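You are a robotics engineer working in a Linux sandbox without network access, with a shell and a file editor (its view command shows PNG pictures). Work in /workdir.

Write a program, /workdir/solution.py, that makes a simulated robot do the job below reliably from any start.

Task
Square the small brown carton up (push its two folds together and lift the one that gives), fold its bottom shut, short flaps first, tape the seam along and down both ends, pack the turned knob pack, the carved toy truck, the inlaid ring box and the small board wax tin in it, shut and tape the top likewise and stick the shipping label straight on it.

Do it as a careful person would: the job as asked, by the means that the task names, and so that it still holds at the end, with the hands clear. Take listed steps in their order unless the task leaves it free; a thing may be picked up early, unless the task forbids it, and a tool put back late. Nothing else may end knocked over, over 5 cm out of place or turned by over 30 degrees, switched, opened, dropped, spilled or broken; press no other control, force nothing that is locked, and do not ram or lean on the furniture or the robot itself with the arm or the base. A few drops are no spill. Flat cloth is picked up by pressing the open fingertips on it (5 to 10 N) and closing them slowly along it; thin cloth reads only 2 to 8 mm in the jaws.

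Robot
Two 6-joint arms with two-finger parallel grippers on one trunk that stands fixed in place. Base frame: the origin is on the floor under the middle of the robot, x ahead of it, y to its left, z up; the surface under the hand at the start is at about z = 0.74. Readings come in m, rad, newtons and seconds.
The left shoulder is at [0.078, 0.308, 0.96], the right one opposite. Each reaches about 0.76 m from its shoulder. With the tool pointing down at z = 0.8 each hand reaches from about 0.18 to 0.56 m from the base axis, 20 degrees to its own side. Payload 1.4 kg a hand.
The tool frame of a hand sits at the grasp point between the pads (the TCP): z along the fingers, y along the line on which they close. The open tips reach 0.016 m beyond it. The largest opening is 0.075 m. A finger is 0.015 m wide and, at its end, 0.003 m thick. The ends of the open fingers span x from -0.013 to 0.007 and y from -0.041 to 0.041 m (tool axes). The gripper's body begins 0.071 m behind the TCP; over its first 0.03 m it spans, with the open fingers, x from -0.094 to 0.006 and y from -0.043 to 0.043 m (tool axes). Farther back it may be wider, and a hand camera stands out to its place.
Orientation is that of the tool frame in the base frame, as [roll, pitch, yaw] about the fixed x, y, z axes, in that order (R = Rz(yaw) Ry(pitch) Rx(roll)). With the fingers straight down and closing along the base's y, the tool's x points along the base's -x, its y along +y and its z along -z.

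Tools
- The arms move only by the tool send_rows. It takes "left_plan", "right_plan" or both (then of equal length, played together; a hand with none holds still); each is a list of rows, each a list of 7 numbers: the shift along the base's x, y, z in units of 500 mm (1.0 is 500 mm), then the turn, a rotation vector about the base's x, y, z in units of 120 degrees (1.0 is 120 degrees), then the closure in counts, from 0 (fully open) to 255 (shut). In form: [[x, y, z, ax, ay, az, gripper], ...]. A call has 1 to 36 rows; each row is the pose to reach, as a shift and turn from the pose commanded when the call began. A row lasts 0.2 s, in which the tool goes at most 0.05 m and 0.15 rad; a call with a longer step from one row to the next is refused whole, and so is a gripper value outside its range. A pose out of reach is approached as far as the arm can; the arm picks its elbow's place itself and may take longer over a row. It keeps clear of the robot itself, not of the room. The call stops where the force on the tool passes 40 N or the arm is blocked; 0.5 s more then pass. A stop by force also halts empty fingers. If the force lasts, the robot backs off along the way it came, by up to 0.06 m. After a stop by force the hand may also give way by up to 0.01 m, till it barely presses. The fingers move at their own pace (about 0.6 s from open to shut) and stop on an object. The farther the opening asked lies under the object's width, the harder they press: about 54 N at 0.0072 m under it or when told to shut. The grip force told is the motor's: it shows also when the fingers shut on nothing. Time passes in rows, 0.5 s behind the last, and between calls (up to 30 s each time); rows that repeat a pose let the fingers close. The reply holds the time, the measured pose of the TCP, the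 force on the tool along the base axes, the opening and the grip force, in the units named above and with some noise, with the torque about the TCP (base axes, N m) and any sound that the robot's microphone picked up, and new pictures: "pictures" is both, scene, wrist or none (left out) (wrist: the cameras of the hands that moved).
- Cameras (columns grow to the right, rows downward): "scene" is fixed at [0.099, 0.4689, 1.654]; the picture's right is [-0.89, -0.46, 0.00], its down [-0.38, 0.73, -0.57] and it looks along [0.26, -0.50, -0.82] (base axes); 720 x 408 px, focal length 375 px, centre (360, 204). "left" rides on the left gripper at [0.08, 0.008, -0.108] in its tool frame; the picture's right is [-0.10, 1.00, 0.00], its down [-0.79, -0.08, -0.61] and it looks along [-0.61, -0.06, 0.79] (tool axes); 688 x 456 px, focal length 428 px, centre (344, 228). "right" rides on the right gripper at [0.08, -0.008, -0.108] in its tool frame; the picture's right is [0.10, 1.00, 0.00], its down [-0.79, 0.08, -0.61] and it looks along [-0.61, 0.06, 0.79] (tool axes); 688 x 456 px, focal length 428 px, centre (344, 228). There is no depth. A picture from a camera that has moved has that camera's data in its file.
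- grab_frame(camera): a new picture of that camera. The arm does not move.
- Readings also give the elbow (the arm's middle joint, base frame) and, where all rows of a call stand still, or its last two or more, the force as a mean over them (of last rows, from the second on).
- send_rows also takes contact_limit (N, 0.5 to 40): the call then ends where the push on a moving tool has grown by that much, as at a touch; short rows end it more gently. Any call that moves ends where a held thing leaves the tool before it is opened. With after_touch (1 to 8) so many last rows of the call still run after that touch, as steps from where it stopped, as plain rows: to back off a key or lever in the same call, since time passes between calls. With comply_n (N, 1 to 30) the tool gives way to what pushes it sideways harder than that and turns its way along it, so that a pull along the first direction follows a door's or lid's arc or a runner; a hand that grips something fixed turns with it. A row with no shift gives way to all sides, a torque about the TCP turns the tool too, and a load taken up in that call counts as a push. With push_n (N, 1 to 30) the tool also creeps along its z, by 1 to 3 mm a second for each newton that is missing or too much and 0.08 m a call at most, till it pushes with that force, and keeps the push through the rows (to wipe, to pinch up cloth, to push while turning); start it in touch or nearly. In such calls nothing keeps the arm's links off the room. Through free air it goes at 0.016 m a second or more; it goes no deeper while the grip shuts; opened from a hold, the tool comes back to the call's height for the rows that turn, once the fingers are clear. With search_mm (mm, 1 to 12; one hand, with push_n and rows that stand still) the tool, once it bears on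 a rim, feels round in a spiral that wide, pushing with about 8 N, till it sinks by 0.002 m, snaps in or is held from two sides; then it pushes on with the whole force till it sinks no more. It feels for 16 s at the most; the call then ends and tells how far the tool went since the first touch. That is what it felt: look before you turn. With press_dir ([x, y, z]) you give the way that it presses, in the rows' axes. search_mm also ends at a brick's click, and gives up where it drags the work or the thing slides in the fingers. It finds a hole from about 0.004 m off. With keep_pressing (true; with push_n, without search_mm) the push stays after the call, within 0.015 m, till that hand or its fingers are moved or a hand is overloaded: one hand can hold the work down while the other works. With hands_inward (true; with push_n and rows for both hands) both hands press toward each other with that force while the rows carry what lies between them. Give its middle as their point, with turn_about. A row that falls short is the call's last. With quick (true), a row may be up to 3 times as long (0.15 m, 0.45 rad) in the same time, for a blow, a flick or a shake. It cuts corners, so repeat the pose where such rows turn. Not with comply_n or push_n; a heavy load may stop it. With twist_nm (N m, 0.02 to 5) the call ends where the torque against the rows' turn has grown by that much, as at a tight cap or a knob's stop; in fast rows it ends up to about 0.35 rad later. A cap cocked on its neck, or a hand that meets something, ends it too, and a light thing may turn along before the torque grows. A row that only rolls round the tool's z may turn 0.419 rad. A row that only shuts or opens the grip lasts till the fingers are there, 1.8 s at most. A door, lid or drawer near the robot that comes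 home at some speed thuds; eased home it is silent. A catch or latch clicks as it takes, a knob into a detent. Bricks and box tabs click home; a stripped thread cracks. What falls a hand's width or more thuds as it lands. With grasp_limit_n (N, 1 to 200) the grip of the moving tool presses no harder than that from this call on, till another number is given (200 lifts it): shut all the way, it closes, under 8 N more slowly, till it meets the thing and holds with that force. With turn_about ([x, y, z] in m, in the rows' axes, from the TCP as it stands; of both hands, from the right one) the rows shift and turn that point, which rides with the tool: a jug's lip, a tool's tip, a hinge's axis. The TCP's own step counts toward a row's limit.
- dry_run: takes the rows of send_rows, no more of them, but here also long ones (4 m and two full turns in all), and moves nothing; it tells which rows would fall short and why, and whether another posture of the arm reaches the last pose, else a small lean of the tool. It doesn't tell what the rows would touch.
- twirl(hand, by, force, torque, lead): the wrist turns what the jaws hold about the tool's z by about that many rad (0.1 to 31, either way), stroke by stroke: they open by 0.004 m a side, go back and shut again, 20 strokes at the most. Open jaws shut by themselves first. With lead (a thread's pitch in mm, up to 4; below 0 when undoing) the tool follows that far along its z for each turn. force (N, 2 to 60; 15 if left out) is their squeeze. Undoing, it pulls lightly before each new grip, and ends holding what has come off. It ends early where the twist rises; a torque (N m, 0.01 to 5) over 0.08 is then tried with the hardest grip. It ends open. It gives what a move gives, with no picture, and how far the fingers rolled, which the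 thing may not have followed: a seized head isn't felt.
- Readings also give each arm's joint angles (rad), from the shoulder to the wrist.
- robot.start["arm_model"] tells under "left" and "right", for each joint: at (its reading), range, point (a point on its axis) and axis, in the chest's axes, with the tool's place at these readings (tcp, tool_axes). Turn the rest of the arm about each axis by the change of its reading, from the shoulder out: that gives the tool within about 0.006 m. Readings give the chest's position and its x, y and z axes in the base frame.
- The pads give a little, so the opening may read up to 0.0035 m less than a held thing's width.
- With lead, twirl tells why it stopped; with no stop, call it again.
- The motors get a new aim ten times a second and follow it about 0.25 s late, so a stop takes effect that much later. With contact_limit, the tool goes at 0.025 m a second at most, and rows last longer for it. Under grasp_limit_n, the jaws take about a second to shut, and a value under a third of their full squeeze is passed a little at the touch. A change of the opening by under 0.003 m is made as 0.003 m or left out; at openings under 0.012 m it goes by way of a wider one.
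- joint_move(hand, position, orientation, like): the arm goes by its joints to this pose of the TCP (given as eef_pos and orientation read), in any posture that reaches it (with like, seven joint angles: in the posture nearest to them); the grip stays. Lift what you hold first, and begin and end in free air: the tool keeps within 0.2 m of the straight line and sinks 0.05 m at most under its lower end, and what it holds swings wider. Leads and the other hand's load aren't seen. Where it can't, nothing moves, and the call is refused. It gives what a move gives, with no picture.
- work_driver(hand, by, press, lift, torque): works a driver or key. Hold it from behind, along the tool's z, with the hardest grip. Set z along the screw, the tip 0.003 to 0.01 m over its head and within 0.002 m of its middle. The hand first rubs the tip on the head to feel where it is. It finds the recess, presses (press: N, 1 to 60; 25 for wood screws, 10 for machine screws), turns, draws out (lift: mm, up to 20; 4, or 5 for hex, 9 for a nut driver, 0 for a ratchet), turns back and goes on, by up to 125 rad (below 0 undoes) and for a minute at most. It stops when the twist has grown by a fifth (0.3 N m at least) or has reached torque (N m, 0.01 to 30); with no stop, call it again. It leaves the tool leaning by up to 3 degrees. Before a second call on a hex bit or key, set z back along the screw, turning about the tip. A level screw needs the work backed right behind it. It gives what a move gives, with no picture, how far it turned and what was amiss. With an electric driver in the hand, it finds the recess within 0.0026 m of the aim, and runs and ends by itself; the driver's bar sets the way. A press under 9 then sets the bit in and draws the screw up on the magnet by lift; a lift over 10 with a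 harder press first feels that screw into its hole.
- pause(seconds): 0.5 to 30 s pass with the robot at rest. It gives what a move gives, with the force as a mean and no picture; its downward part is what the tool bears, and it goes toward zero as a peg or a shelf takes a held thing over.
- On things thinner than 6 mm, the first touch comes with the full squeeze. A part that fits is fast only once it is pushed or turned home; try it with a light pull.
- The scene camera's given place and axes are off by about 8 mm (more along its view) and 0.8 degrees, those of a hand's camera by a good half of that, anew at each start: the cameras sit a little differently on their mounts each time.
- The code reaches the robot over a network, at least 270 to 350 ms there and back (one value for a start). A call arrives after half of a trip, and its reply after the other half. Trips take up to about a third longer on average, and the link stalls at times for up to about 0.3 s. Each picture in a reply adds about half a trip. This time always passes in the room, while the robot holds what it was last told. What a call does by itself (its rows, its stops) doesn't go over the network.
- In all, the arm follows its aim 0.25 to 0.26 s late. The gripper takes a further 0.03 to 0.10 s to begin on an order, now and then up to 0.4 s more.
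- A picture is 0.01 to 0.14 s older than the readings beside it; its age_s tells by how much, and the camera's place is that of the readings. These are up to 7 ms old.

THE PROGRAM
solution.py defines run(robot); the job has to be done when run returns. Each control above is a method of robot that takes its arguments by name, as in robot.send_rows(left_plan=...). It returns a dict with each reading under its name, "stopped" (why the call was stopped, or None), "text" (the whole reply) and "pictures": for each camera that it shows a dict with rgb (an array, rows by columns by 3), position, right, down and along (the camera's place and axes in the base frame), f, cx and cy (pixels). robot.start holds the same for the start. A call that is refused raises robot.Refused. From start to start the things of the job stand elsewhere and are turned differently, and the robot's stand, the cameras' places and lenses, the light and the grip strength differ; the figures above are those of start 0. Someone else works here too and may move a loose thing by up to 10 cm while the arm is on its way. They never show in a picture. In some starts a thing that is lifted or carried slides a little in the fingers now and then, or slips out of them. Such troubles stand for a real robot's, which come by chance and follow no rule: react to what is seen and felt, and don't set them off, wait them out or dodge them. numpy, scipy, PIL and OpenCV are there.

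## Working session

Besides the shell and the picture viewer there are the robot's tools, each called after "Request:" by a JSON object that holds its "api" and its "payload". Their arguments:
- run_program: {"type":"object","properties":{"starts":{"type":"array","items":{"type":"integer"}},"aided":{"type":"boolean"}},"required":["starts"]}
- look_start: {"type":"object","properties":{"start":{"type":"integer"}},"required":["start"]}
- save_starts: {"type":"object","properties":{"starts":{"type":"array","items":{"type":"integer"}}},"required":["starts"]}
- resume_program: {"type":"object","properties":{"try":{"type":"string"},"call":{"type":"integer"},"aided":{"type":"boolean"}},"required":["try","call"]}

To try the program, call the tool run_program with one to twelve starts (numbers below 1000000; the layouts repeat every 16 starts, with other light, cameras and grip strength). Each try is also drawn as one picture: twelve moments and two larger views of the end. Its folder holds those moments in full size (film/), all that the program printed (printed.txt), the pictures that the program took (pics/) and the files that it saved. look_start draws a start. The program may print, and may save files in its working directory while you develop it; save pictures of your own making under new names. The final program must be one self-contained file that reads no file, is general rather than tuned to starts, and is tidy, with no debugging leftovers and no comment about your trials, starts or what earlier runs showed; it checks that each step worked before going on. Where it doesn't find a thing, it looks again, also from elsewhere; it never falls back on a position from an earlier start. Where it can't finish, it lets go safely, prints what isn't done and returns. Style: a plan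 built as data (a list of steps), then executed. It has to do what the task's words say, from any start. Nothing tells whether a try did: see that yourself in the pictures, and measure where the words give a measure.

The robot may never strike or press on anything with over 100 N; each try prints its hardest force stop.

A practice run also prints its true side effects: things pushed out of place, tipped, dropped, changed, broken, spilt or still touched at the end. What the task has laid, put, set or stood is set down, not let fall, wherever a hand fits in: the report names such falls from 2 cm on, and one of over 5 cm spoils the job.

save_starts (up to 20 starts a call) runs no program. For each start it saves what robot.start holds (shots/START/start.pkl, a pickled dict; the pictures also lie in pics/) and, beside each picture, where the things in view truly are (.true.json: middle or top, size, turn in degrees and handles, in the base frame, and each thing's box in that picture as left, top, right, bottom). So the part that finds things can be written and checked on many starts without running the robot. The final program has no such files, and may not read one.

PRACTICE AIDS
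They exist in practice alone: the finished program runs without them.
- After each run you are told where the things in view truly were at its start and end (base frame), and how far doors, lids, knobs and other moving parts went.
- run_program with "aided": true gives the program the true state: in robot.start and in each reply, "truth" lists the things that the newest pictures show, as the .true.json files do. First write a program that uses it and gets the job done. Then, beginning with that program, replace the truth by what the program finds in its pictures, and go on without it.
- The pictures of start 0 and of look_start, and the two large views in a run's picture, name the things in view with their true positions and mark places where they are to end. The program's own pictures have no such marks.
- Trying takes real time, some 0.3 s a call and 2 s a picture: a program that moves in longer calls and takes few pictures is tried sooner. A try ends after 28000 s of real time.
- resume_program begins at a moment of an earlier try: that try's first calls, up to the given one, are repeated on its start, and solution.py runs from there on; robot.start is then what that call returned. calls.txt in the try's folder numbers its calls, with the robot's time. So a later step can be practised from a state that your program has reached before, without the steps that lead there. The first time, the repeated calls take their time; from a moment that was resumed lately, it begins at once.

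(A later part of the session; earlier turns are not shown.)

```bash
cd /workdir; cat fin/g_job.py fin/h_carry.py
```

```text
# ---------------------------------------------------------------- the job's state

REST = {'left': Way(V(0.26, 0.40, 0.99), tool(25, 10), pt=ZERO), 'right': Way(V(0.26, -0.44, 0.99), tool(-30, 10), pt=ZERO)}
CAMERA_AT = {hand: V(0.08, 0.008 * SIDE[hand], -0.108) for hand in HANDS}


def camera_axes(hand):
    """A hand camera's right, down and along in the tool frame, as columns."""
    along, down = unit((-0.61, -0.06 * SIDE[hand], 0.79)), V(-0.79, -0.08 * SIDE[hand], -0.61)
    right = unit(np.cross(down, along))
    return np.c_[right, np.cross(along, right), along]


def watching(hand, eye, target, roll):
    """The waypoint that puts a hand's camera at eye, with target above the fingers in its picture."""
    along = unit(target - eye); down = rotv(along * rad(roll)) @ unit(np.cross(along, np.cross(V(1, 0, 0), along)))
    R = np.c_[np.cross(down, along), down, along] @ Rx(-13) @ camera_axes(hand).T
    return Way(eye, R, 75, pt=CAMERA_AT[hand])


class Job(Bot):
    """The robot, its cameras and what it knows of the table."""

    def __init__(self, robot):
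        super().__init__(robot)
        self.carton, self.spots = None, {}      # spots: x, y and yaw of each thing that stands on the table
        self.near, self.sides = 0.35, (-0.6, 0.3)       # the table's near edge (x), and its right and left edges (y)
        self.layout, self.gun_home = None, None

    def boxes(self, *without):
        """What stands on the table, as boxes."""
        things = [box for name, spot in self.spots.items() if name not in without for box in shape(name, spot)]
        return things + ([] if 'carton' in without else self.carton.boxes())

    def room(self, *without): return Room(self.boxes(*without), self.near)

    def rest(self, *hands, boxes=None):
        for hand in hands or HANDS:
            if norm(self.arms[hand].goal(ZERO).p - REST[hand].p) > 0.03:
                self.travel(hand, REST[hand], boxes or self.boxes())

    def hold(self, kind, room=None, **given):
        """The best hold of a kind for the carton as it is, sought also from the choices that the layout has made."""
        tried = []
        for start in [(), *(hold.choices for _, hold in self.layout.holds() if type(hold) is kind)]:
            tried.append(kind.suited(room or self.room('carton'), start, **{'carton': self.carton, **given}))
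            if tried[-1].left_over < 1: break
        best = min(tried, key=lambda hold: hold.left_over)
        self.log_hold(best)
        return best

    def withdraw(self, ways, **options):
        """Moves the hands towards their waypoints as far as they reach with ease."""
        for hand, way in ways.items():
            now = self.arms[hand].goal(way.pt)
            shares = [k for k in np.linspace(0, 1, 9) if way.but(p=between(now.p, way.p, k)).solve(hand)[1] > 0.04]
            ways[hand] = way.but(p=between(now.p, way.p, max(shares, default=0)))
        return self.move(ways, **{'step': 18, **options})

    def go(self, hand, way, boxes=None, **options):
        """Takes a hand to a waypoint, the other one making way where it has to."""
        other = OTHER[hand]
        if apart(*balls(hand, way.solve(hand)[0]), *balls(other, self.arms[other].q)) < 0.005: self.rest(other)
        self.travel(hand, way, boxes or self.boxes(), **options)

    def gather(self, ways):
        """Takes both hands to their waypoints, first the one whose place is the freer."""
        def freedom(hand): return apart(*balls(hand, ways[hand].solve(hand)[0]), *balls(OTHER[hand], self.arms[OTHER[hand]].q))
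        for hand in sorted(ways, key=freedom, reverse=True): self.go(hand, ways[hand])
        self.settle(*ways)

    def viewpoints(self, hand, targets, boxes, reach):
        """One viewpoint on each target, in postures that differ as much as they can, in a short order."""
        points, other = hand_points(0.075), balls(OTHER[hand], self.arms[OTHER[hand]].q)
        chosen = []
        for target in targets:
            fine = []
            for _ in range(600):
                slant = unit(V(*self.rng.normal(size=2) * 0.55, 1))
                way = watching(hand, target + slant * self.rng.uniform(*reach), target, self.rng.uniform(-180, 180))
                q, margin = way.solve(hand)
                ordinary = margin > 0.2 and slant[2] > 0.6 and chain(hand, q)[2][3:, 0].min() > 0.14 and abs(q[4] - math.pi / 2) < 0.9
                if ordinary and clearance(hand, q, points, boxes, other) > 0.035:
                    unlike = [norm((q - c) * V(1.5, 1.5, 1.5, 1, 1, 0.6)) for c, _ in chosen] or [-norm(q - self.arms[hand].q)]
                    fine.append((min(unlike), q, way))
                    if len(fine) == 25: break
            if fine: chosen.append(max(fine, key=lambda f: f[0])[1:])
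        q = self.arms[hand].q
        while chosen:
            q, way = chosen.pop(int(np.argmin([abs(c - q).max() for c, _ in chosen])))
            yield way

    def tour(self, hand, targets, boxes, reach=(0.27, 0.42)):
        """Takes a hand's picture of each target that it can get a view of."""
        for way in self.viewpoints(hand, targets, boxes, reach):
            try: self.travel(hand, way, boxes)
            except Trouble: continue
            yield self.eyes.look(hand)

    def spot_of(self, name, views, near=None):
        """Where the views show a thing, or None. What has a colour like its own is left out of them."""
        alike = ('carton', 'leaflet', 'toy truck', 'ring box') if name in ('toy truck', 'ring box') else ()
        return locate(name, views, self.boxes(name, *{'carton', *self.spots} - {*alike}), near)[0]

    def note(self, name, spot):
        """Keeps a thing's new spot, at the one of its like turns that is nearest to the old; gives how far it moved."""
        old = self.spots[name]
        self.spots[name] = V(*spot[:2], old[2] + wrap(spot[2] - old[2], SYMMETRY[name]))
        return norm(spot[:2] - old[:2])

    def find(self, name):
        """Looks for a thing that is not where it was, ever wider about that place."""
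        self.rest()
        last, views = on_table(*self.spots[name]), [self.eyes.look('scene')]
        hand = 'left' if last.origin[1] > -0.1 else 'right'
        for spread in (30, 80, 150):
            views += self.tour(hand, [last(*self.rng.normal(size=2) * spread) for _ in range(2)], self.boxes() + UNEXPLORED[:1])
            spot = self.spot_of(name, views)
            if spot is not None: return self.note(name, spot)
            hand = OTHER[hand] if abs(last.origin[1]) < 0.25 else hand
        raise Trouble(f'the {name} is not to be seen')

    def see_carton(self, *hands, otherwise=None):
        """Looks at the carton from the scene camera and with the hands, and brings its state up to date.

        otherwise is a state that it may be in instead.
        """
        views = []
        for _ in range(3):
            for hand in hands or HANDS:
                walls = corners(self.carton.boxes()[::3]).mean(1)
                views += self.tour(hand, [between(walls.mean(0), wall, 0.3) for wall in walls[:2]], self.boxes(), (0.33, 0.45))
            views.append(self.eyes.look('scene'))
            carton, share = fit_carton(views, self.carton)
            for state in filter(None, (self.carton, otherwise)):
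                if share < 0.65: carton, share = max((carton, share), fit_carton(views, sought_carton(views, state)), key=lambda f: f[1])
            self.log(carton, share, views)
            if share > 0.5:
                self.carton = carton
                return
            self.rest(*hands)
        raise Trouble('the carton is not to be seen as it should be')


UNEXPLORED = [(V(0.5, 0, TABLE), LEVEL, V(0.4, 1, 0.09)), (V(0.86, -0.3, TABLE), LEVEL, V(0.3, 0.4, 0.4)),
              (V(0.4, 0.9, 1), LEVEL, V(1, 0.33, 1)), (V(0.4, -1, 1), LEVEL, V(1, 0.28, 1))]
OVERVIEW = {'left': [(0.27, 0.2), (0.5, 0.25), (0.52, 0.05)], 'right': [(0.45, -0.5), (0.64, -0.3), (0.24, -0.35)]}
CARTON_MARKS = {'left': [(-70, -70), (-70, 70), (-40, 0), (0, -60), (0, 60), (-70, 0)],
                'right': [(-50, -70), (-50, 70), (200, -70), (200, 70), (75, 0), (150, 0)]}


def survey(job):
    """Looks at the table from many postures, and calibrates arms and cameras on the flat carton."""
    first = [job.eyes.refresh(View(camera, job.robot.start['pictures'][camera], job.arms)) for camera in ('scene', 'right')]
    job.rest(boxes=UNEXPLORED)
    views = [job.eyes.look('scene')]
    spot = flat_carton(first + views)
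    for hand in ('right', 'left'):
        views += job.tour(hand, [V(x, y, TABLE) for x, y in OVERVIEW[hand]], UNEXPLORED, (0.36, 0.48))
        if spot is None: spot = flat_carton(views)
        if spot is None: raise Trouble('the flat carton is not to be seen')
        views += job.tour(hand, [on_table(*spot)(*mark) for mark in CARTON_MARKS[hand]], UNEXPLORED)
        job.rest(hand, boxes=UNEXPLORED)
    job.carton, share = job.eyes.calibrate(views, spot, (50, 45, 30, 18, 10, 6))
    job.log(job.carton, share, views)
    if share < 0.5: raise Trouble('the pictures of the flat carton do not agree')
    job.near, job.sides = table_edges(views)
    for name in ('feeder', 'leaflet', 'gun', *GOODS):
        hand = 'right' if name in ('leaflet', 'gun') else 'left'
        for _ in range(4):
            spot = feeder(views) if name == 'feeder' else leaflet(views, job.boxes()) if name == 'leaflet' else job.spot_of(name, views)
            if spot is not None: break
            views += job.tour(hand, [V(x, y, TABLE) + job.rng.normal(size=3) * V(0.06, 0.06, 0) for x, y in OVERVIEW[hand]], UNEXPLORED)
        else:
            raise Trouble(f'the {name} is not to be seen')
        job.spots[name] = spot
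    job.gun_home = job.spots['gun']

# ---------------------------------------------------------------- carrying things

def grips(point, turns): return [Frame(V(*point) / 1000, tool(az, tilt)) for az in turns for tilt in range(-30, 41, 10)]


GRIPS = {'knob pack': grips((0, 0, 29), (0, 180)), 'toy truck': grips((0, 0, 31), (0, 180)), 'ring box': grips((0, 0, 29), range(0, 360, 90)),
         'wax tin': grips((0, 0, 25), range(0, 360, 30)), 'gun': grips((-75, -18, 25), (0,))[2:7]}
JAWS = {'knob pack': 48, 'toy truck': 28, 'ring box': 52, 'wax tin': 56, 'gun': 23}     # a thing's width between the pads, mm
WEIGHT = {'gun': (V(30, -5, 25), 4), **{name: (V(0, 0, 18), 1) for name in GOODS}}      # where its weight acts, and that weight


def grasp(spot, grip, gap=None, up=0):
    """The waypoint at which the hand has the grip on a thing at spot."""
    at = on_table(*spot)
    return Way(at(*grip.origin * 1000) + UP * up / 1000, at.R @ grip.R, gap, pt=ZERO)


def wide(name): return min(JAWS[name] + 32, 75)
def eyeing(way): return way.but(p=way.p + UP * 0.03 + way.R @ V(0.04, 0, -0.07))


def awkwardness(room, hand, name, spot, grip):
    """How much stands against a hand taking a thing from spot, or leaving it there, with this grip."""
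    way = grasp(spot, grip, wide(name))
    if way.solve(hand)[1] < 0: return 50
    tips = way.p + hand_points(way.gap / 1000)[:len(FINGER)] @ way.R.T
    strain = [s for w in (way, way.back(50), eyeing(way)) for s in room.strain({hand: w})]
    return norm(strain + [room.keeps(tips, 10)]) + 0.5 * (1 + way.R[2, 2])


def holding(job, hand, name): return abs(job.arms[hand].gap - JAWS[name] + 1) < 6


def pick(job, name, choose):
    """Takes a thing up from the table. choose() gives the hand, the grip and whatever goes with them; so does this."""
    sought = False
    for _ in range(7):
        hand, grip, *more = choose(); arm = job.arms[hand]
        job.go(hand, eyeing(grasp(job.spots[name], grip, 75)))
        spot = job.spot_of(name, [job.eyes.look(hand)], job.spots[name])
        sought = spot is None and not sought
        if sought: job.find(name)
        if sought or spot is not None and job.note(name, spot) > 0.02: continue
        way = grasp(job.spots[name], grip, wide(name))
        job.move({hand: way.back(45)}, hold=1); job.settle(hand)
        if job.move({hand: way}, step=12, hold=1) and norm(arm.pose(ZERO)[0] - way.p) < 0.012:
            job.move({hand: way.but(gap=0)}, hold=3)
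        if holding(job, hand, name):
            arm.load = grip.local(WEIGHT[name][0] / 1000) / 1000, WEIGHT[name][1]
            arm.held = grip.local(GUN_SKIN / 1000 if name == 'gun' else skin(shape(name, ZERO)) - UP * TABLE) / 1000
            if job.withdraw({hand: way.but(gap=0).back(0, 65)}, hold=1) and holding(job, hand, name): return hand, grip, *more
        arm.release()
        job.move({hand: Way(gap=75)}, hold=2); job.withdraw({hand: way.but(gap=75).back(30, 45)})
    raise Trouble(f'the {name} cannot be picked up')


def put(job, name, hand, grip, spot):
    """Sets the thing in a hand down at spot. False where it slipped out on the way."""
    arm = job.arms[hand]
    try:
        job.go(hand, grasp(spot, grip, up=55), job.boxes(name), turn=0.1)
    except Trouble:
        if holding(job, hand, name): raise
    if holding(job, hand, name):
        job.move({hand: grasp(spot, grip, up=12)}, step=15, hold=1); job.settle(hand)
    kept = holding(job, hand, name)
    if kept:
        arm.release()
        job.move({hand: grasp(spot, grip, up=-1)}, step=5, hold=1)
        job.move({hand: grasp(spot, grip, wide(name))}, hold=3)
        job.withdraw({hand: grasp(spot, grip).back(30, 35)})
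    at = arm.pose(ZERO)[0]
    arm.release(); job.spots[name] = V(*spot) if kept else V(*at[:2], spot[2])
    return kept


def carry(job, name, choose):
    """Moves a thing. choose() gives the hand, the grip and the spot to take it to."""
    for _ in range(4):
        if put(job, name, *pick(job, name, choose)): return
        job.find(name)
    raise Trouble(f'the {name} keeps slipping')


def free_spots(job, name, about, yaws, points=np.zeros((0, 3))):
    """Spots on the table where a thing stands clear of the others and of the points, nearest to about first."""
    others, (right, left) = job.boxes(name), job.sides
    places = itertools.product(np.arange(job.near + 0.035, 0.62, 0.02), np.arange(right + 0.04, left - 0.035, 0.02))
    for x, y in sorted(places, key=lambda place: norm(place - about[:2]))[:400]:
        for yaw in yaws:
            own = shape(name, (x, y, yaw)); edges = skin(own[:1]); lost = max(job.near - edges[:, 0].min(), right - edges[:, 1].min(), edges[:, 1].max() - left)
            if lost < -0.005 and distance(skin(own), others).min() > 0.025 and distance(points, own).min(initial=1) > 0.028:
                yield V(x, y, yaw)


def best_move(job, name, spots, further=lambda spot: 0, held=None):
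    """The least awkward hand, grip and spot for moving a thing to one of the spots; earlier ones are preferred."""
    room, best = job.room(name), (40,)
    takes = sorted(((awkwardness(room, hand, name, job.spots[name], grip), hand, grip) for hand in HANDS[name == 'gun':] for grip in held or GRIPS[name]), key=lambda t: t[0])
    for k, spot in enumerate(spots):
        if k * 0.004 + takes[0][0] > best[0] - 0.3: break
        later = further(spot) + k * 0.004
        for cost, hand, grip in takes[:10]:
            if later + cost < best[0]:
                best = min(best, (later + cost + awkwardness(room, hand, name, spot, grip), hand, grip, spot), key=lambda b: b[0])
    job.log_choice(name, best)
    if best[0] > 10: raise Trouble(f'there is no way to move the {name}')
    return best[1:]


def clear_away(job, sweep):
    """Moves what is loose out of a sweep."""
    for name in sorted(('gun', *GOODS), key=lambda name: -job.spots[name][1]):
        if distance(sweep.points, shape(name, job.spots[name])).min() < 0.02:
            about = job.spots[name] + V(0, -0.05 if name == 'gun' else 0.05, 0)
            yaws = (40, 20, 0, -20) if name == 'gun' else about[2] + V(0, 45, -45, 90, -90)
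            carry(job, name, lambda: best_move(job, name, free_spots(job, name, about, yaws, sweep.points)))
            job.rest()


def lay_gun_ready(job, sweep):
    """Turns the gun on the table so that the right hand can take the grip for taping."""
    def regrip(spot): return awkwardness(job.room('gun'), 'right', 'gun', spot, GUN_GRIP)
    if regrip(job.spots['gun']) > 1.5:
        carry(job, 'gun', lambda: best_move(job, 'gun', free_spots(job, 'gun', V(0.38, -0.56), (50, 35, 65), sweep.points), regrip))
```

```bash
cd /workdir; cat fin/i_carton.py fin/j_seal.py fin/z_plan.py src/devtail.py tools/L.py
```

```text
# ---------------------------------------------------------------- squaring the carton

CREASE_SETS = 7         # seconds for which a crease is held, so that it springs back less


def fixtures(job): return job.room('carton', 'gun', *GOODS)


def arrange(job):
    """Chooses where on the table each piece of work is done."""
    plans = []
    for start in ((), (0.41, -0.26, -100, 0.38, -0.2, -35, 0.38, -0.22, -80), (0.38, -0.2, -80, 0.35, -0.17, -45, 0.36, -0.17, -90)):
        plans.append(Arrangement.suited(fixtures(job), start, known={}))
        if plans[-1].left_over < 2.2: break
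    job.layout = min(plans, key=lambda plan: plan.left_over)
    job.layout.known.clear()
    job.log_layout(plans)


def fit_to_square(job):
    return job.hold(Squaring).left_over < 1.2 and job.hold(Raising, carton=job.carton.but(skew=90), goal=job.layout.standing).left_over < 1.2


def make_room(job):
    holds = [hold for _, hold in job.layout.holds()]
    if job.carton.skew < 20:
        holds.append(job.hold(Dragging, fixtures(job), goal=job.layout.flat))
    clear_away(job, Sweep(*holds))


def drag(job):
    """Slides the flat carton to where both hands can square it."""
    for _ in range(8):
        off = job.carton.spot - job.layout.flat
        if (norm(off[:2]) < 0.01 and abs(off[2]) < 3) or (norm(off[:2]) < 0.03 and abs(off[2]) < 10 and fit_to_square(job)): return
        hold = job.hold(Dragging, goal=job.layout.flat)
        job.gather({hand: hold.press(hand, 0, 30) for hand in HANDS})
        job.move({hand: [hold.press(hand, 0, 8), hold.press(hand, 0, 0, -7 * UP)] for hand in HANDS}, step=5, hold=2)
        shares, ways = np.linspace(0, hold.part, 9), {hand: [] for hand in HANDS}
        for hand, (last, share) in itertools.product(HANDS, zip(shares, shares[1:])):
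            step = hold.press(hand, share).p - hold.press(hand, last).p
            ways[hand].append(hold.press(hand, share, 0, 2.8 * step / (norm(step) + 0.0002) - 7 * UP))
        job.move(ways, step=8, hold=2)
        for _ in range(3):
            misses = {hand: (hold.press(hand, hold.part).p - arm.pose()[0]) * V(1, 1, 0) for hand, arm in job.arms.items()}
            job.log_text(str([fmt(m[:2] * 1000) for m in misses.values()]))
            if max(map(norm, misses.values())) < 0.005: break
            ways = {hand: [hold.press(hand, hold.part, 0, ways[hand][-1].F + 150 * miss)] for hand, miss in misses.items()}
            job.move(ways, hold=2)
        job.move({hand: hold.press(hand, hold.part, 0, -5 * UP).but(p=arm.pose()[0]) for hand, arm in job.arms.items()})
        job.withdraw({hand: hold.press(hand, hold.part, 40) for hand in HANDS})
        job.carton = job.carton.but(spot=hold.spot(hold.part))
        job.see_carton()
    raise Trouble('the flat carton does not slide into place')


def pin_lower_layer(job, hold):
    """Feels with the left fingertip for the narrow ledge by which the lower layer juts out, and presses on it."""
    def height(y):
        trace, job.trace = job.trace, False
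        job.move({'left': [job.left.goal().back(0, 14), hold.pin(y - 5, 22)]}, step=12)
        job.move({'left': [hold.pin(y - 2, 13), hold.pin(y, 7), hold.pin(y, 7, 4)]}, step=4, hold=1)
        job.trace = trace
        return (job.left.pose()[0][2] - TABLE) * 1000

    def on_ledge(z): return 1.3 < z - np.median(heights[:3]) < 4.8

    y, heights = -137, [height(-139), height(-137)]
    while y < -108 and heights[-1] < np.median(heights[:3]) + 4.8 and not all(map(on_ledge, heights[-3:])):
        y += 2; heights.append(height(y))
    job.log_text(f'ledge {y} {fmt(heights, 1)}')
    for back in (0, 2, 3.5, 1, 5):
        if on_ledge(height(y - back) if back else heights[-1]):
            job.move({'left': hold.pin(y - back, 6, 11)}, hold=1)
            job.log_text(f'  {back} {(job.left.pose()[0][2] - TABLE) * 1000:.1f}')
            return True
    return False


def push_over(job, hold):
    """Lifts the far fold with the right fingertip and pushes it over, as far as it takes to spring back upright."""
    job.move({'right': [hold.fold(0, 0, 18).back(0, 5), hold.fold(0, 0, 15).but(F=-1.5 * UP)]}, step=4, hold=1)
    floor = UP * (job.right.pose()[0][2] - TABLE - 0.001)
    def arc(angles, push): return {'right': [way.but(p=way.p + floor) for way in (hold.fold(angle, push) for angle in angles)]}

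    job.move(arc([0], 2), step=4, hold=1)
    job.move(arc((3, 6, 12, 20, 30), 3), step=8)
    job.move(arc((45, 60, 75, 90, 105, 120, hold.OVER), 3), step=12)
    job.call('pause', seconds=CREASE_SETS)
    job.move(arc((120, 105, 90, 75, 60), 0), step=12)


def square(job):
    """Pins the lower layer, lifts the far fold and pushes it past upright, so that the carton springs back to square."""
    for _ in range(4):
        flat, hold = job.carton, job.hold(Squaring)
        job.gather({'left': hold.pin(-146, 30), 'right': hold.fold(0, 0, 22).back(0, 25)})
        if pin_lower_layer(job, hold):
            push_over(job, hold)
            job.carton = job.carton.but(skew=90)
        job.withdraw({'left': job.left.goal().back(45, 10)})
        job.see_carton(otherwise=flat)
        if job.carton.skew > 75: return
    raise Trouble('the carton does not open')


def stand_up(job):
    """Pinches the lying carton's upper flap and stands the carton on its other end."""
    hold = job.hold(Raising, goal=job.layout.standing)
    job.rest('right')
    job.gather({'left': hold.pinch(0, 44).back(60)})
    job.move({'left': hold.pinch(0, 44)}, step=15, hold=1)
    job.move({'left': hold.pinch(0, 0)}, hold=3)
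    if not 1.2 < job.left.gap < 6: raise Trouble('the flap is not between the fingers')
    job.move({'left': [hold.pinch(angle) for angle in range(10, 91, 10)]}, step=12, turn=0.08, hold=1)
    job.move({'left': hold.pinch(90, 40)}, hold=2)
    job.withdraw({'left': hold.pinch(90, 40).back(55)})
    job.carton = job.carton.but(spot=hold.goal, lying=False)
    job.see_carton()

# ---------------------------------------------------------------- shutting and taping an end

def press_in(job, hold, shear):
    """Pushes both flaps in by stages, each with the force that the last one took. False where a flap catches.

    While the flaps pass the rim, shear pulls the carton square, so that they fit between its walls.
    """
    efforts, lifts, angles = V(1, 1), V(0, 0), V(-90, -90)
    for _ in range(24):
        before, (angles, felt, sunk) = angles, np.transpose([hold.felt(hand, arm) for hand, arm in job.arms.items()])
        blocked = (felt > 1.7) & (angles > 72) & (angles < before + 4)
        if all(angles > hold.DEEP - 4 - 14 * blocked): return True
        if any(blocked & (angles < hold.DEEP - 18)) or np.ptp(angles) > 60: break
        if angles.mean() > 12: efforts = np.clip(0.3 * efforts + 0.7 * felt, 0.8, 1.6)
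        lifts = np.clip(lifts + 0.7 * sunk, 0, 12)
        goals = np.minimum(np.maximum(angles, 0) + 13, min(max(angles.min(), 0) + 28, hold.DEEP))
        job.move({hand: hold.push(hand, goal, effort, 0, shear * (65 < goal < 115), lift)
                  for hand, goal, effort, lift in zip(HANDS, goals, efforts, lifts)}, step=5)
    return False


def fold_pair(job, kind, springs_to):
    """Pushes two facing flaps well past where they are to stay, and holds them there while their creases set."""
    hold = job.hold(kind)
    def pushes(*steps): return {hand: [hold.push(hand, *step) for step in steps] for hand in HANDS}

    job.gather({hand: hold.push(hand, 0, 0, 24).back(0, 30) for hand in HANDS})
    job.move(pushes((0, 0, 24), (0, 0, 5)), step=15)
    for shear in hold.SHEARS:
        done = press_in(job, hold, shear)
        if done: break
        job.move(pushes((80, 0.8), (62, 0.4)), step=8)
    job.call('pause', seconds=CREASE_SETS)
    job.move(pushes(*[(angle,) for angle in np.linspace(hold.DEEP, springs_to - 12, 4)[1:]]), step=15)
    job.withdraw({hand: arm.goal().back(0, 60) for hand, arm in job.arms.items()})
    job.carton = hold.folded(springs_to)
    job.see_carton()
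    if not done: raise Trouble('a flap catches')


def take_gun(job):
    lay_gun_ready(job, Sweep(*[hold for _, hold in job.layout.holds()][2:]))
    pick(job, 'gun', lambda: ('right', GUN_GRIP))
    job.gun_rest = job.spots.pop('gun')


def tape(job):
    hold = job.hold(Taping)
    low, end, push, press = hold.LOW, hold.END, V(5.5, 0, 0), -6 * UP
    job.go('left', hold.shut(70, 75)); job.settle('left')
    job.move({'left': [hold.shut(30, 75, V(0, 0, -3)), hold.shut(10, 60, V(0, 0, -8)), hold.shut(0, 40, V(0, 0, -14))]}, step=10, hold=3)
    job.carton = job.carton.but(upper=[90] * 4)
    job.travel('right', hold.roller(end + 25, low), job.boxes(), turn=0.08); job.settle('right')
    job.move({'right': [hold.roller(end, low), hold.roller(end, low, -push)], 'left': [hold.shut(0, 40, V(0, 0, -16)), hold.shut(0, 40, V(3, 0, -16))]}, step=8, hold=3)
    for down in (low - 25, low - 50, 14):
        job.move({'right': hold.roller(end, down, -push)}, step=6)
    job.move({'right': [hold.roller(end - 4, 3, V(-3, 0, -3)), hold.roller(end - 14, 0, press)], 'left': hold.shut(0, 40, V(0, 0, -16))}, step=6)
    job.move({'right': hold.roller(hold.PAUSE, 0, press)}, step=8)
    job.withdraw({'left': hold.shut(25, 40)})
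    job.move({'left': [hold.steady(30), hold.steady(3), hold.steady(0, V(0, 0, -16))]}, step=10, hold=1)
    for x in (0, -55, -105):
        job.move({'right': hold.roller(x, 0, press)}, step=8)
    job.move({'right': [hold.roller(-end + 3, 2, V(0, 0, -3)), hold.roller(-end - 6, 10, V(0, 0, -1)), hold.roller(-end - 3, 20)]}, step=6)
    job.move({'right': hold.roller(-end, 20, push), 'left': hold.steady(0, V(-3, 0, -16))}, hold=3)
    for down in (40, 60, low):
        job.move({'right': hold.roller(-end, down, push)}, step=6)
    job.move({'right': hold.torn_off(0), 'left': hold.steady(0, V(0, 0, -16))})
    for mm in (35, 70, 105):
        job.move({'right': hold.torn_off(mm)}, step=8)
    job.withdraw({'left': hold.steady(50)})
    job.rest('left')


def return_gun(job):
    job.spots['gun'] = job.gun_rest
    put(job, 'gun', 'right', GUN_GRIP, job.gun_rest)
    job.see_carton()


def inspect(job):
    at = job.carton.frame
    for hand, x in (('left', -113), ('right', 113), ('left', 0)):
        for view in job.tour(hand, [at(x, 0, job.carton.rim - 30)] * 2, job.boxes()): pass

PLAN = [('survey', survey), ('arrange', arrange), ('make room', make_room), ('drag', drag), ('square', square), ('stand up', stand_up),
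        ('short', fold_pair, ShortFolding, 84), ('long', fold_pair, LongFolding, 50), ('gun', take_gun), ('tape', tape), ('gun back', return_gun), ('inspect', inspect)]

# ======== dev
import pickle, time
def fmt(v, k=0): return '[' + ' '.join(f'{x:.{k}f}' for x in v) + ']'
def _slim(v):
    w = copy.copy(v)
    for k in ('light', 'strength', 'hue', 'brown', 'hidden'): vars(w).pop(k, None)
    return w
class Dev(Job):
    n = 0; T = {}; trace = False; shots = []
    def call(s, name, **a):
        r = Job.call(s, name, **a); s.n += 1
        if r.get('truth'): s.T = {**s.T, **{t['name'].replace('small brown ', ''): t for t in r['truth']}}
        if r.get('stopped') or 'out of reach' in r.get('text', ''): print(f'  #{s.n} NOTE', str(r['stopped'])[:90], [l[:120] for l in r['text'].split('\n') if 'reach' in l])
        s.heard = [l for l in r.get('text', '').split('\n') if l.startswith('heard')]
        if s.heard and not s.trace: print(f'  #{s.n}', *s.heard)
        return r
    def move(s, ways, **k):
        ok = Job.move(s, ways, **k)
        if s.trace and not any(w.joints for ws in ways.values() for w in (ws if isinstance(ws, list) else [ws])): s.say({h: (w[-1] if isinstance(w, list) else w).pt for h, w in ways.items()})
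        return ok
    def log(s, c, share, views):
        s.views = views; o = f'  see #{s.n} {fmt(c.spot * V(1000, 1000, 1))} {share:.2f} n{len(views)}'
        if c.skew > 20: o += f' sk{c.skew:.0f} {fmt(c.upper)}'
        if 'carton' in s.T:
            t = s.T['carton']; m = panels(c.middle, c.skew, c.upper, c.lower)
            k = min((0, 2), key=lambda k: norm(m[3 * k][0] - t['centre'])); o += f" err{fmt((m[3 * k][0] - t['centre']) @ c.frame.R * 1000)}{wrap(c.spot[2] - t['yaw'], 180):.0f}"
        print(o)
    def log_layout(s, plans): a = s.layout; print('  layout', *[fmt(x * [1000, 1000, 1]) for x in (a.flat, a.standing, a.tipping)], fmt([p.left_over for p in plans], 1))
    def log_hold(s, h): print(' ', type(h).__name__, ' '.join(f'{getattr(h, n):.{0 if abs(c[1]) > 1 else 2}f}' for n, c in h.CHOICES.items()), f'| {h.left_over:.1f}')
    def log_choice(s, name, b): print(f'  {name} #{s.n} {b[0]:.1f}', *((b[1], f'tilt{deg(math.acos(-b[2].R[2, 2])):.0f}', fmt(s.spots[name] * V(1000, 1000, 1)), fmt(b[3] * V(1000, 1000, 1))) if len(b) > 1 else ()))
    def log_text(s, t): print(' ', t)
    def say(s, pts):
        o = f'#{s.n}'; at = s.carton.frame
        for h, pt in pts.items():
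            a = s.arms[h]; o += f" {h[0]}{fmt(at.local(a.pose(pt)[0]))} F{fmt(a.exerts(pt) @ at.R)}" + (f' g{a.gap:.0f}' if 0.5 < a.gap < 73 else '')
        print(o, s.state(), *s.heard)
    def state(s):
        T = s.T
        o = ' '.join(f"{''.join(w[0] for w in n.split()[1:-1])}{'W' if 'wall' in n else ''}={t['now']:.0f}" for n, t in sorted(T.items()) if 'now' in t and abs(t['now']) >= 1.5 and n not in ('carton back wall', 'carton right wall') and (s.carton.lower.min() < 45 or 'bottom' not in n))
        if 'carton' in T: o += f" c{fmt(V(*T['carton']['centre']) * 1000)}{T['carton']['yaw']:.0f}/{T['carton']['tilt']}"
        return o
def _enc(o):
    if isinstance(o, (Arm, Eyes, Carton, Frame, Way, View, Hold)): return ('@', type(o).__name__, {k: _enc(v) for k, v in vars(_slim(o) if isinstance(o, View) else o).items() if k != 'bot'})
    if isinstance(o, dict): return {k: _enc(v) for k, v in o.items()}
    if isinstance(o, (list, tuple)): return type(o)(map(_enc, o))
    return o
def _dec(o):
    if isinstance(o, tuple) and len(o) == 3 and isinstance(o[0], str) and o[0] == '@':
        x = object.__new__(globals()[o[1]]); vars(x).update(_dec(o[2])); return x
    if isinstance(o, dict): return {k: _dec(v) for k, v in o.items()}
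    if isinstance(o, (list, tuple)): return type(o)(map(_dec, o))
    return o
def save_state(job, path, views=False):
    pickle.dump(_enc({k: v for k, v in vars(job).items() if k not in ('robot', 'reply', 'left', 'right', 'trace') and (views or k != 'views')}), open(path, 'wb'))
def load_state(path, robot=None):
    job = Dev(robot) if robot else object.__new__(Dev)
    vars(job).update(_dec(pickle.load(open(path, 'rb')))); job.eyes.bot = job; job.left, job.right = job.arms['left'], job.arms['right']
    if job.layout:
        old = '2 left_az' in vars(job.layout) and '2 left_yaw' not in vars(job.layout)
        for n, c in Arrangement.CHOICES.items():
            if n not in vars(job.layout) or old and n[0] in '2356': setattr(job.layout, n, c[0])
    if robot:
        for a in job.arms.values(): a.take(robot.start)
    return job
def run(robot):
    import traceback
    job = load_state(f'/workdir/runs/{RESUME}/s{FIRST}.pkl', robot) if RESUME else Dev(robot)
    for k, (what, step, *args) in enumerate(PLAN):
        if not FIRST <= k <= LAST: continue
        job.trace = k in TRACE; t = time.process_time()
        try: step(job, *args)
        except Exception as e:
            print(f'FAILED {k} {what} #{job.n}:', e if isinstance(e, Trouble) else traceback.format_exc()[-900:]); save_state(job, 'fail.pkl', True); return
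        save_state(job, f's{k + 1}.pkl', True); vars(job).pop('views', None)
        print(f'{k} {what} #{job.n} t{job.reply.get("time_s", 0):.0f} cpu{time.process_time() - t:.0f}', job.state() if job.trace else '')
import glob,sys,os
sys.path.insert(0,'/workdir/tools')
exec(''.join(open(f).read() for f in sorted(glob.glob('/workdir/fin/*.py'))+['/workdir/src/devtail.py']))
def save(ims,cols,scale=1,name='a'):
    ims=[cv2.resize(np.ascontiguousarray(i),None,fx=scale,fy=scale,interpolation=cv2.INTER_AREA) for i in ims];h=max(i.shape[0] for i in ims);w=max(i.shape[1] for i in ims)
    S=np.zeros((h*-(-len(ims)//cols),w*cols,3),'uint8')
    for k,i in enumerate(ims):S[k//cols*h:k//cols*h+i.shape[0],k%cols*w:k%cols*w+i.shape[1]]=i
    cv2.imwrite(f'/workdir/pics/{name}.png',S[...,::-1])
def drawn(v,boxes,im=None,col=(255,0,255)):
    im=v.rgb.copy() if im is None else im;m,n=outline(v,boxes,0.004)
    if len(m):
        for u in v.px(on_edges(corners(boxes),m)):
            x,y=np.round(u).astype(int)
            if 0<=y<im.shape[0] and 0<=x<im.shape[1]:im[y,x]=col
    return im
```

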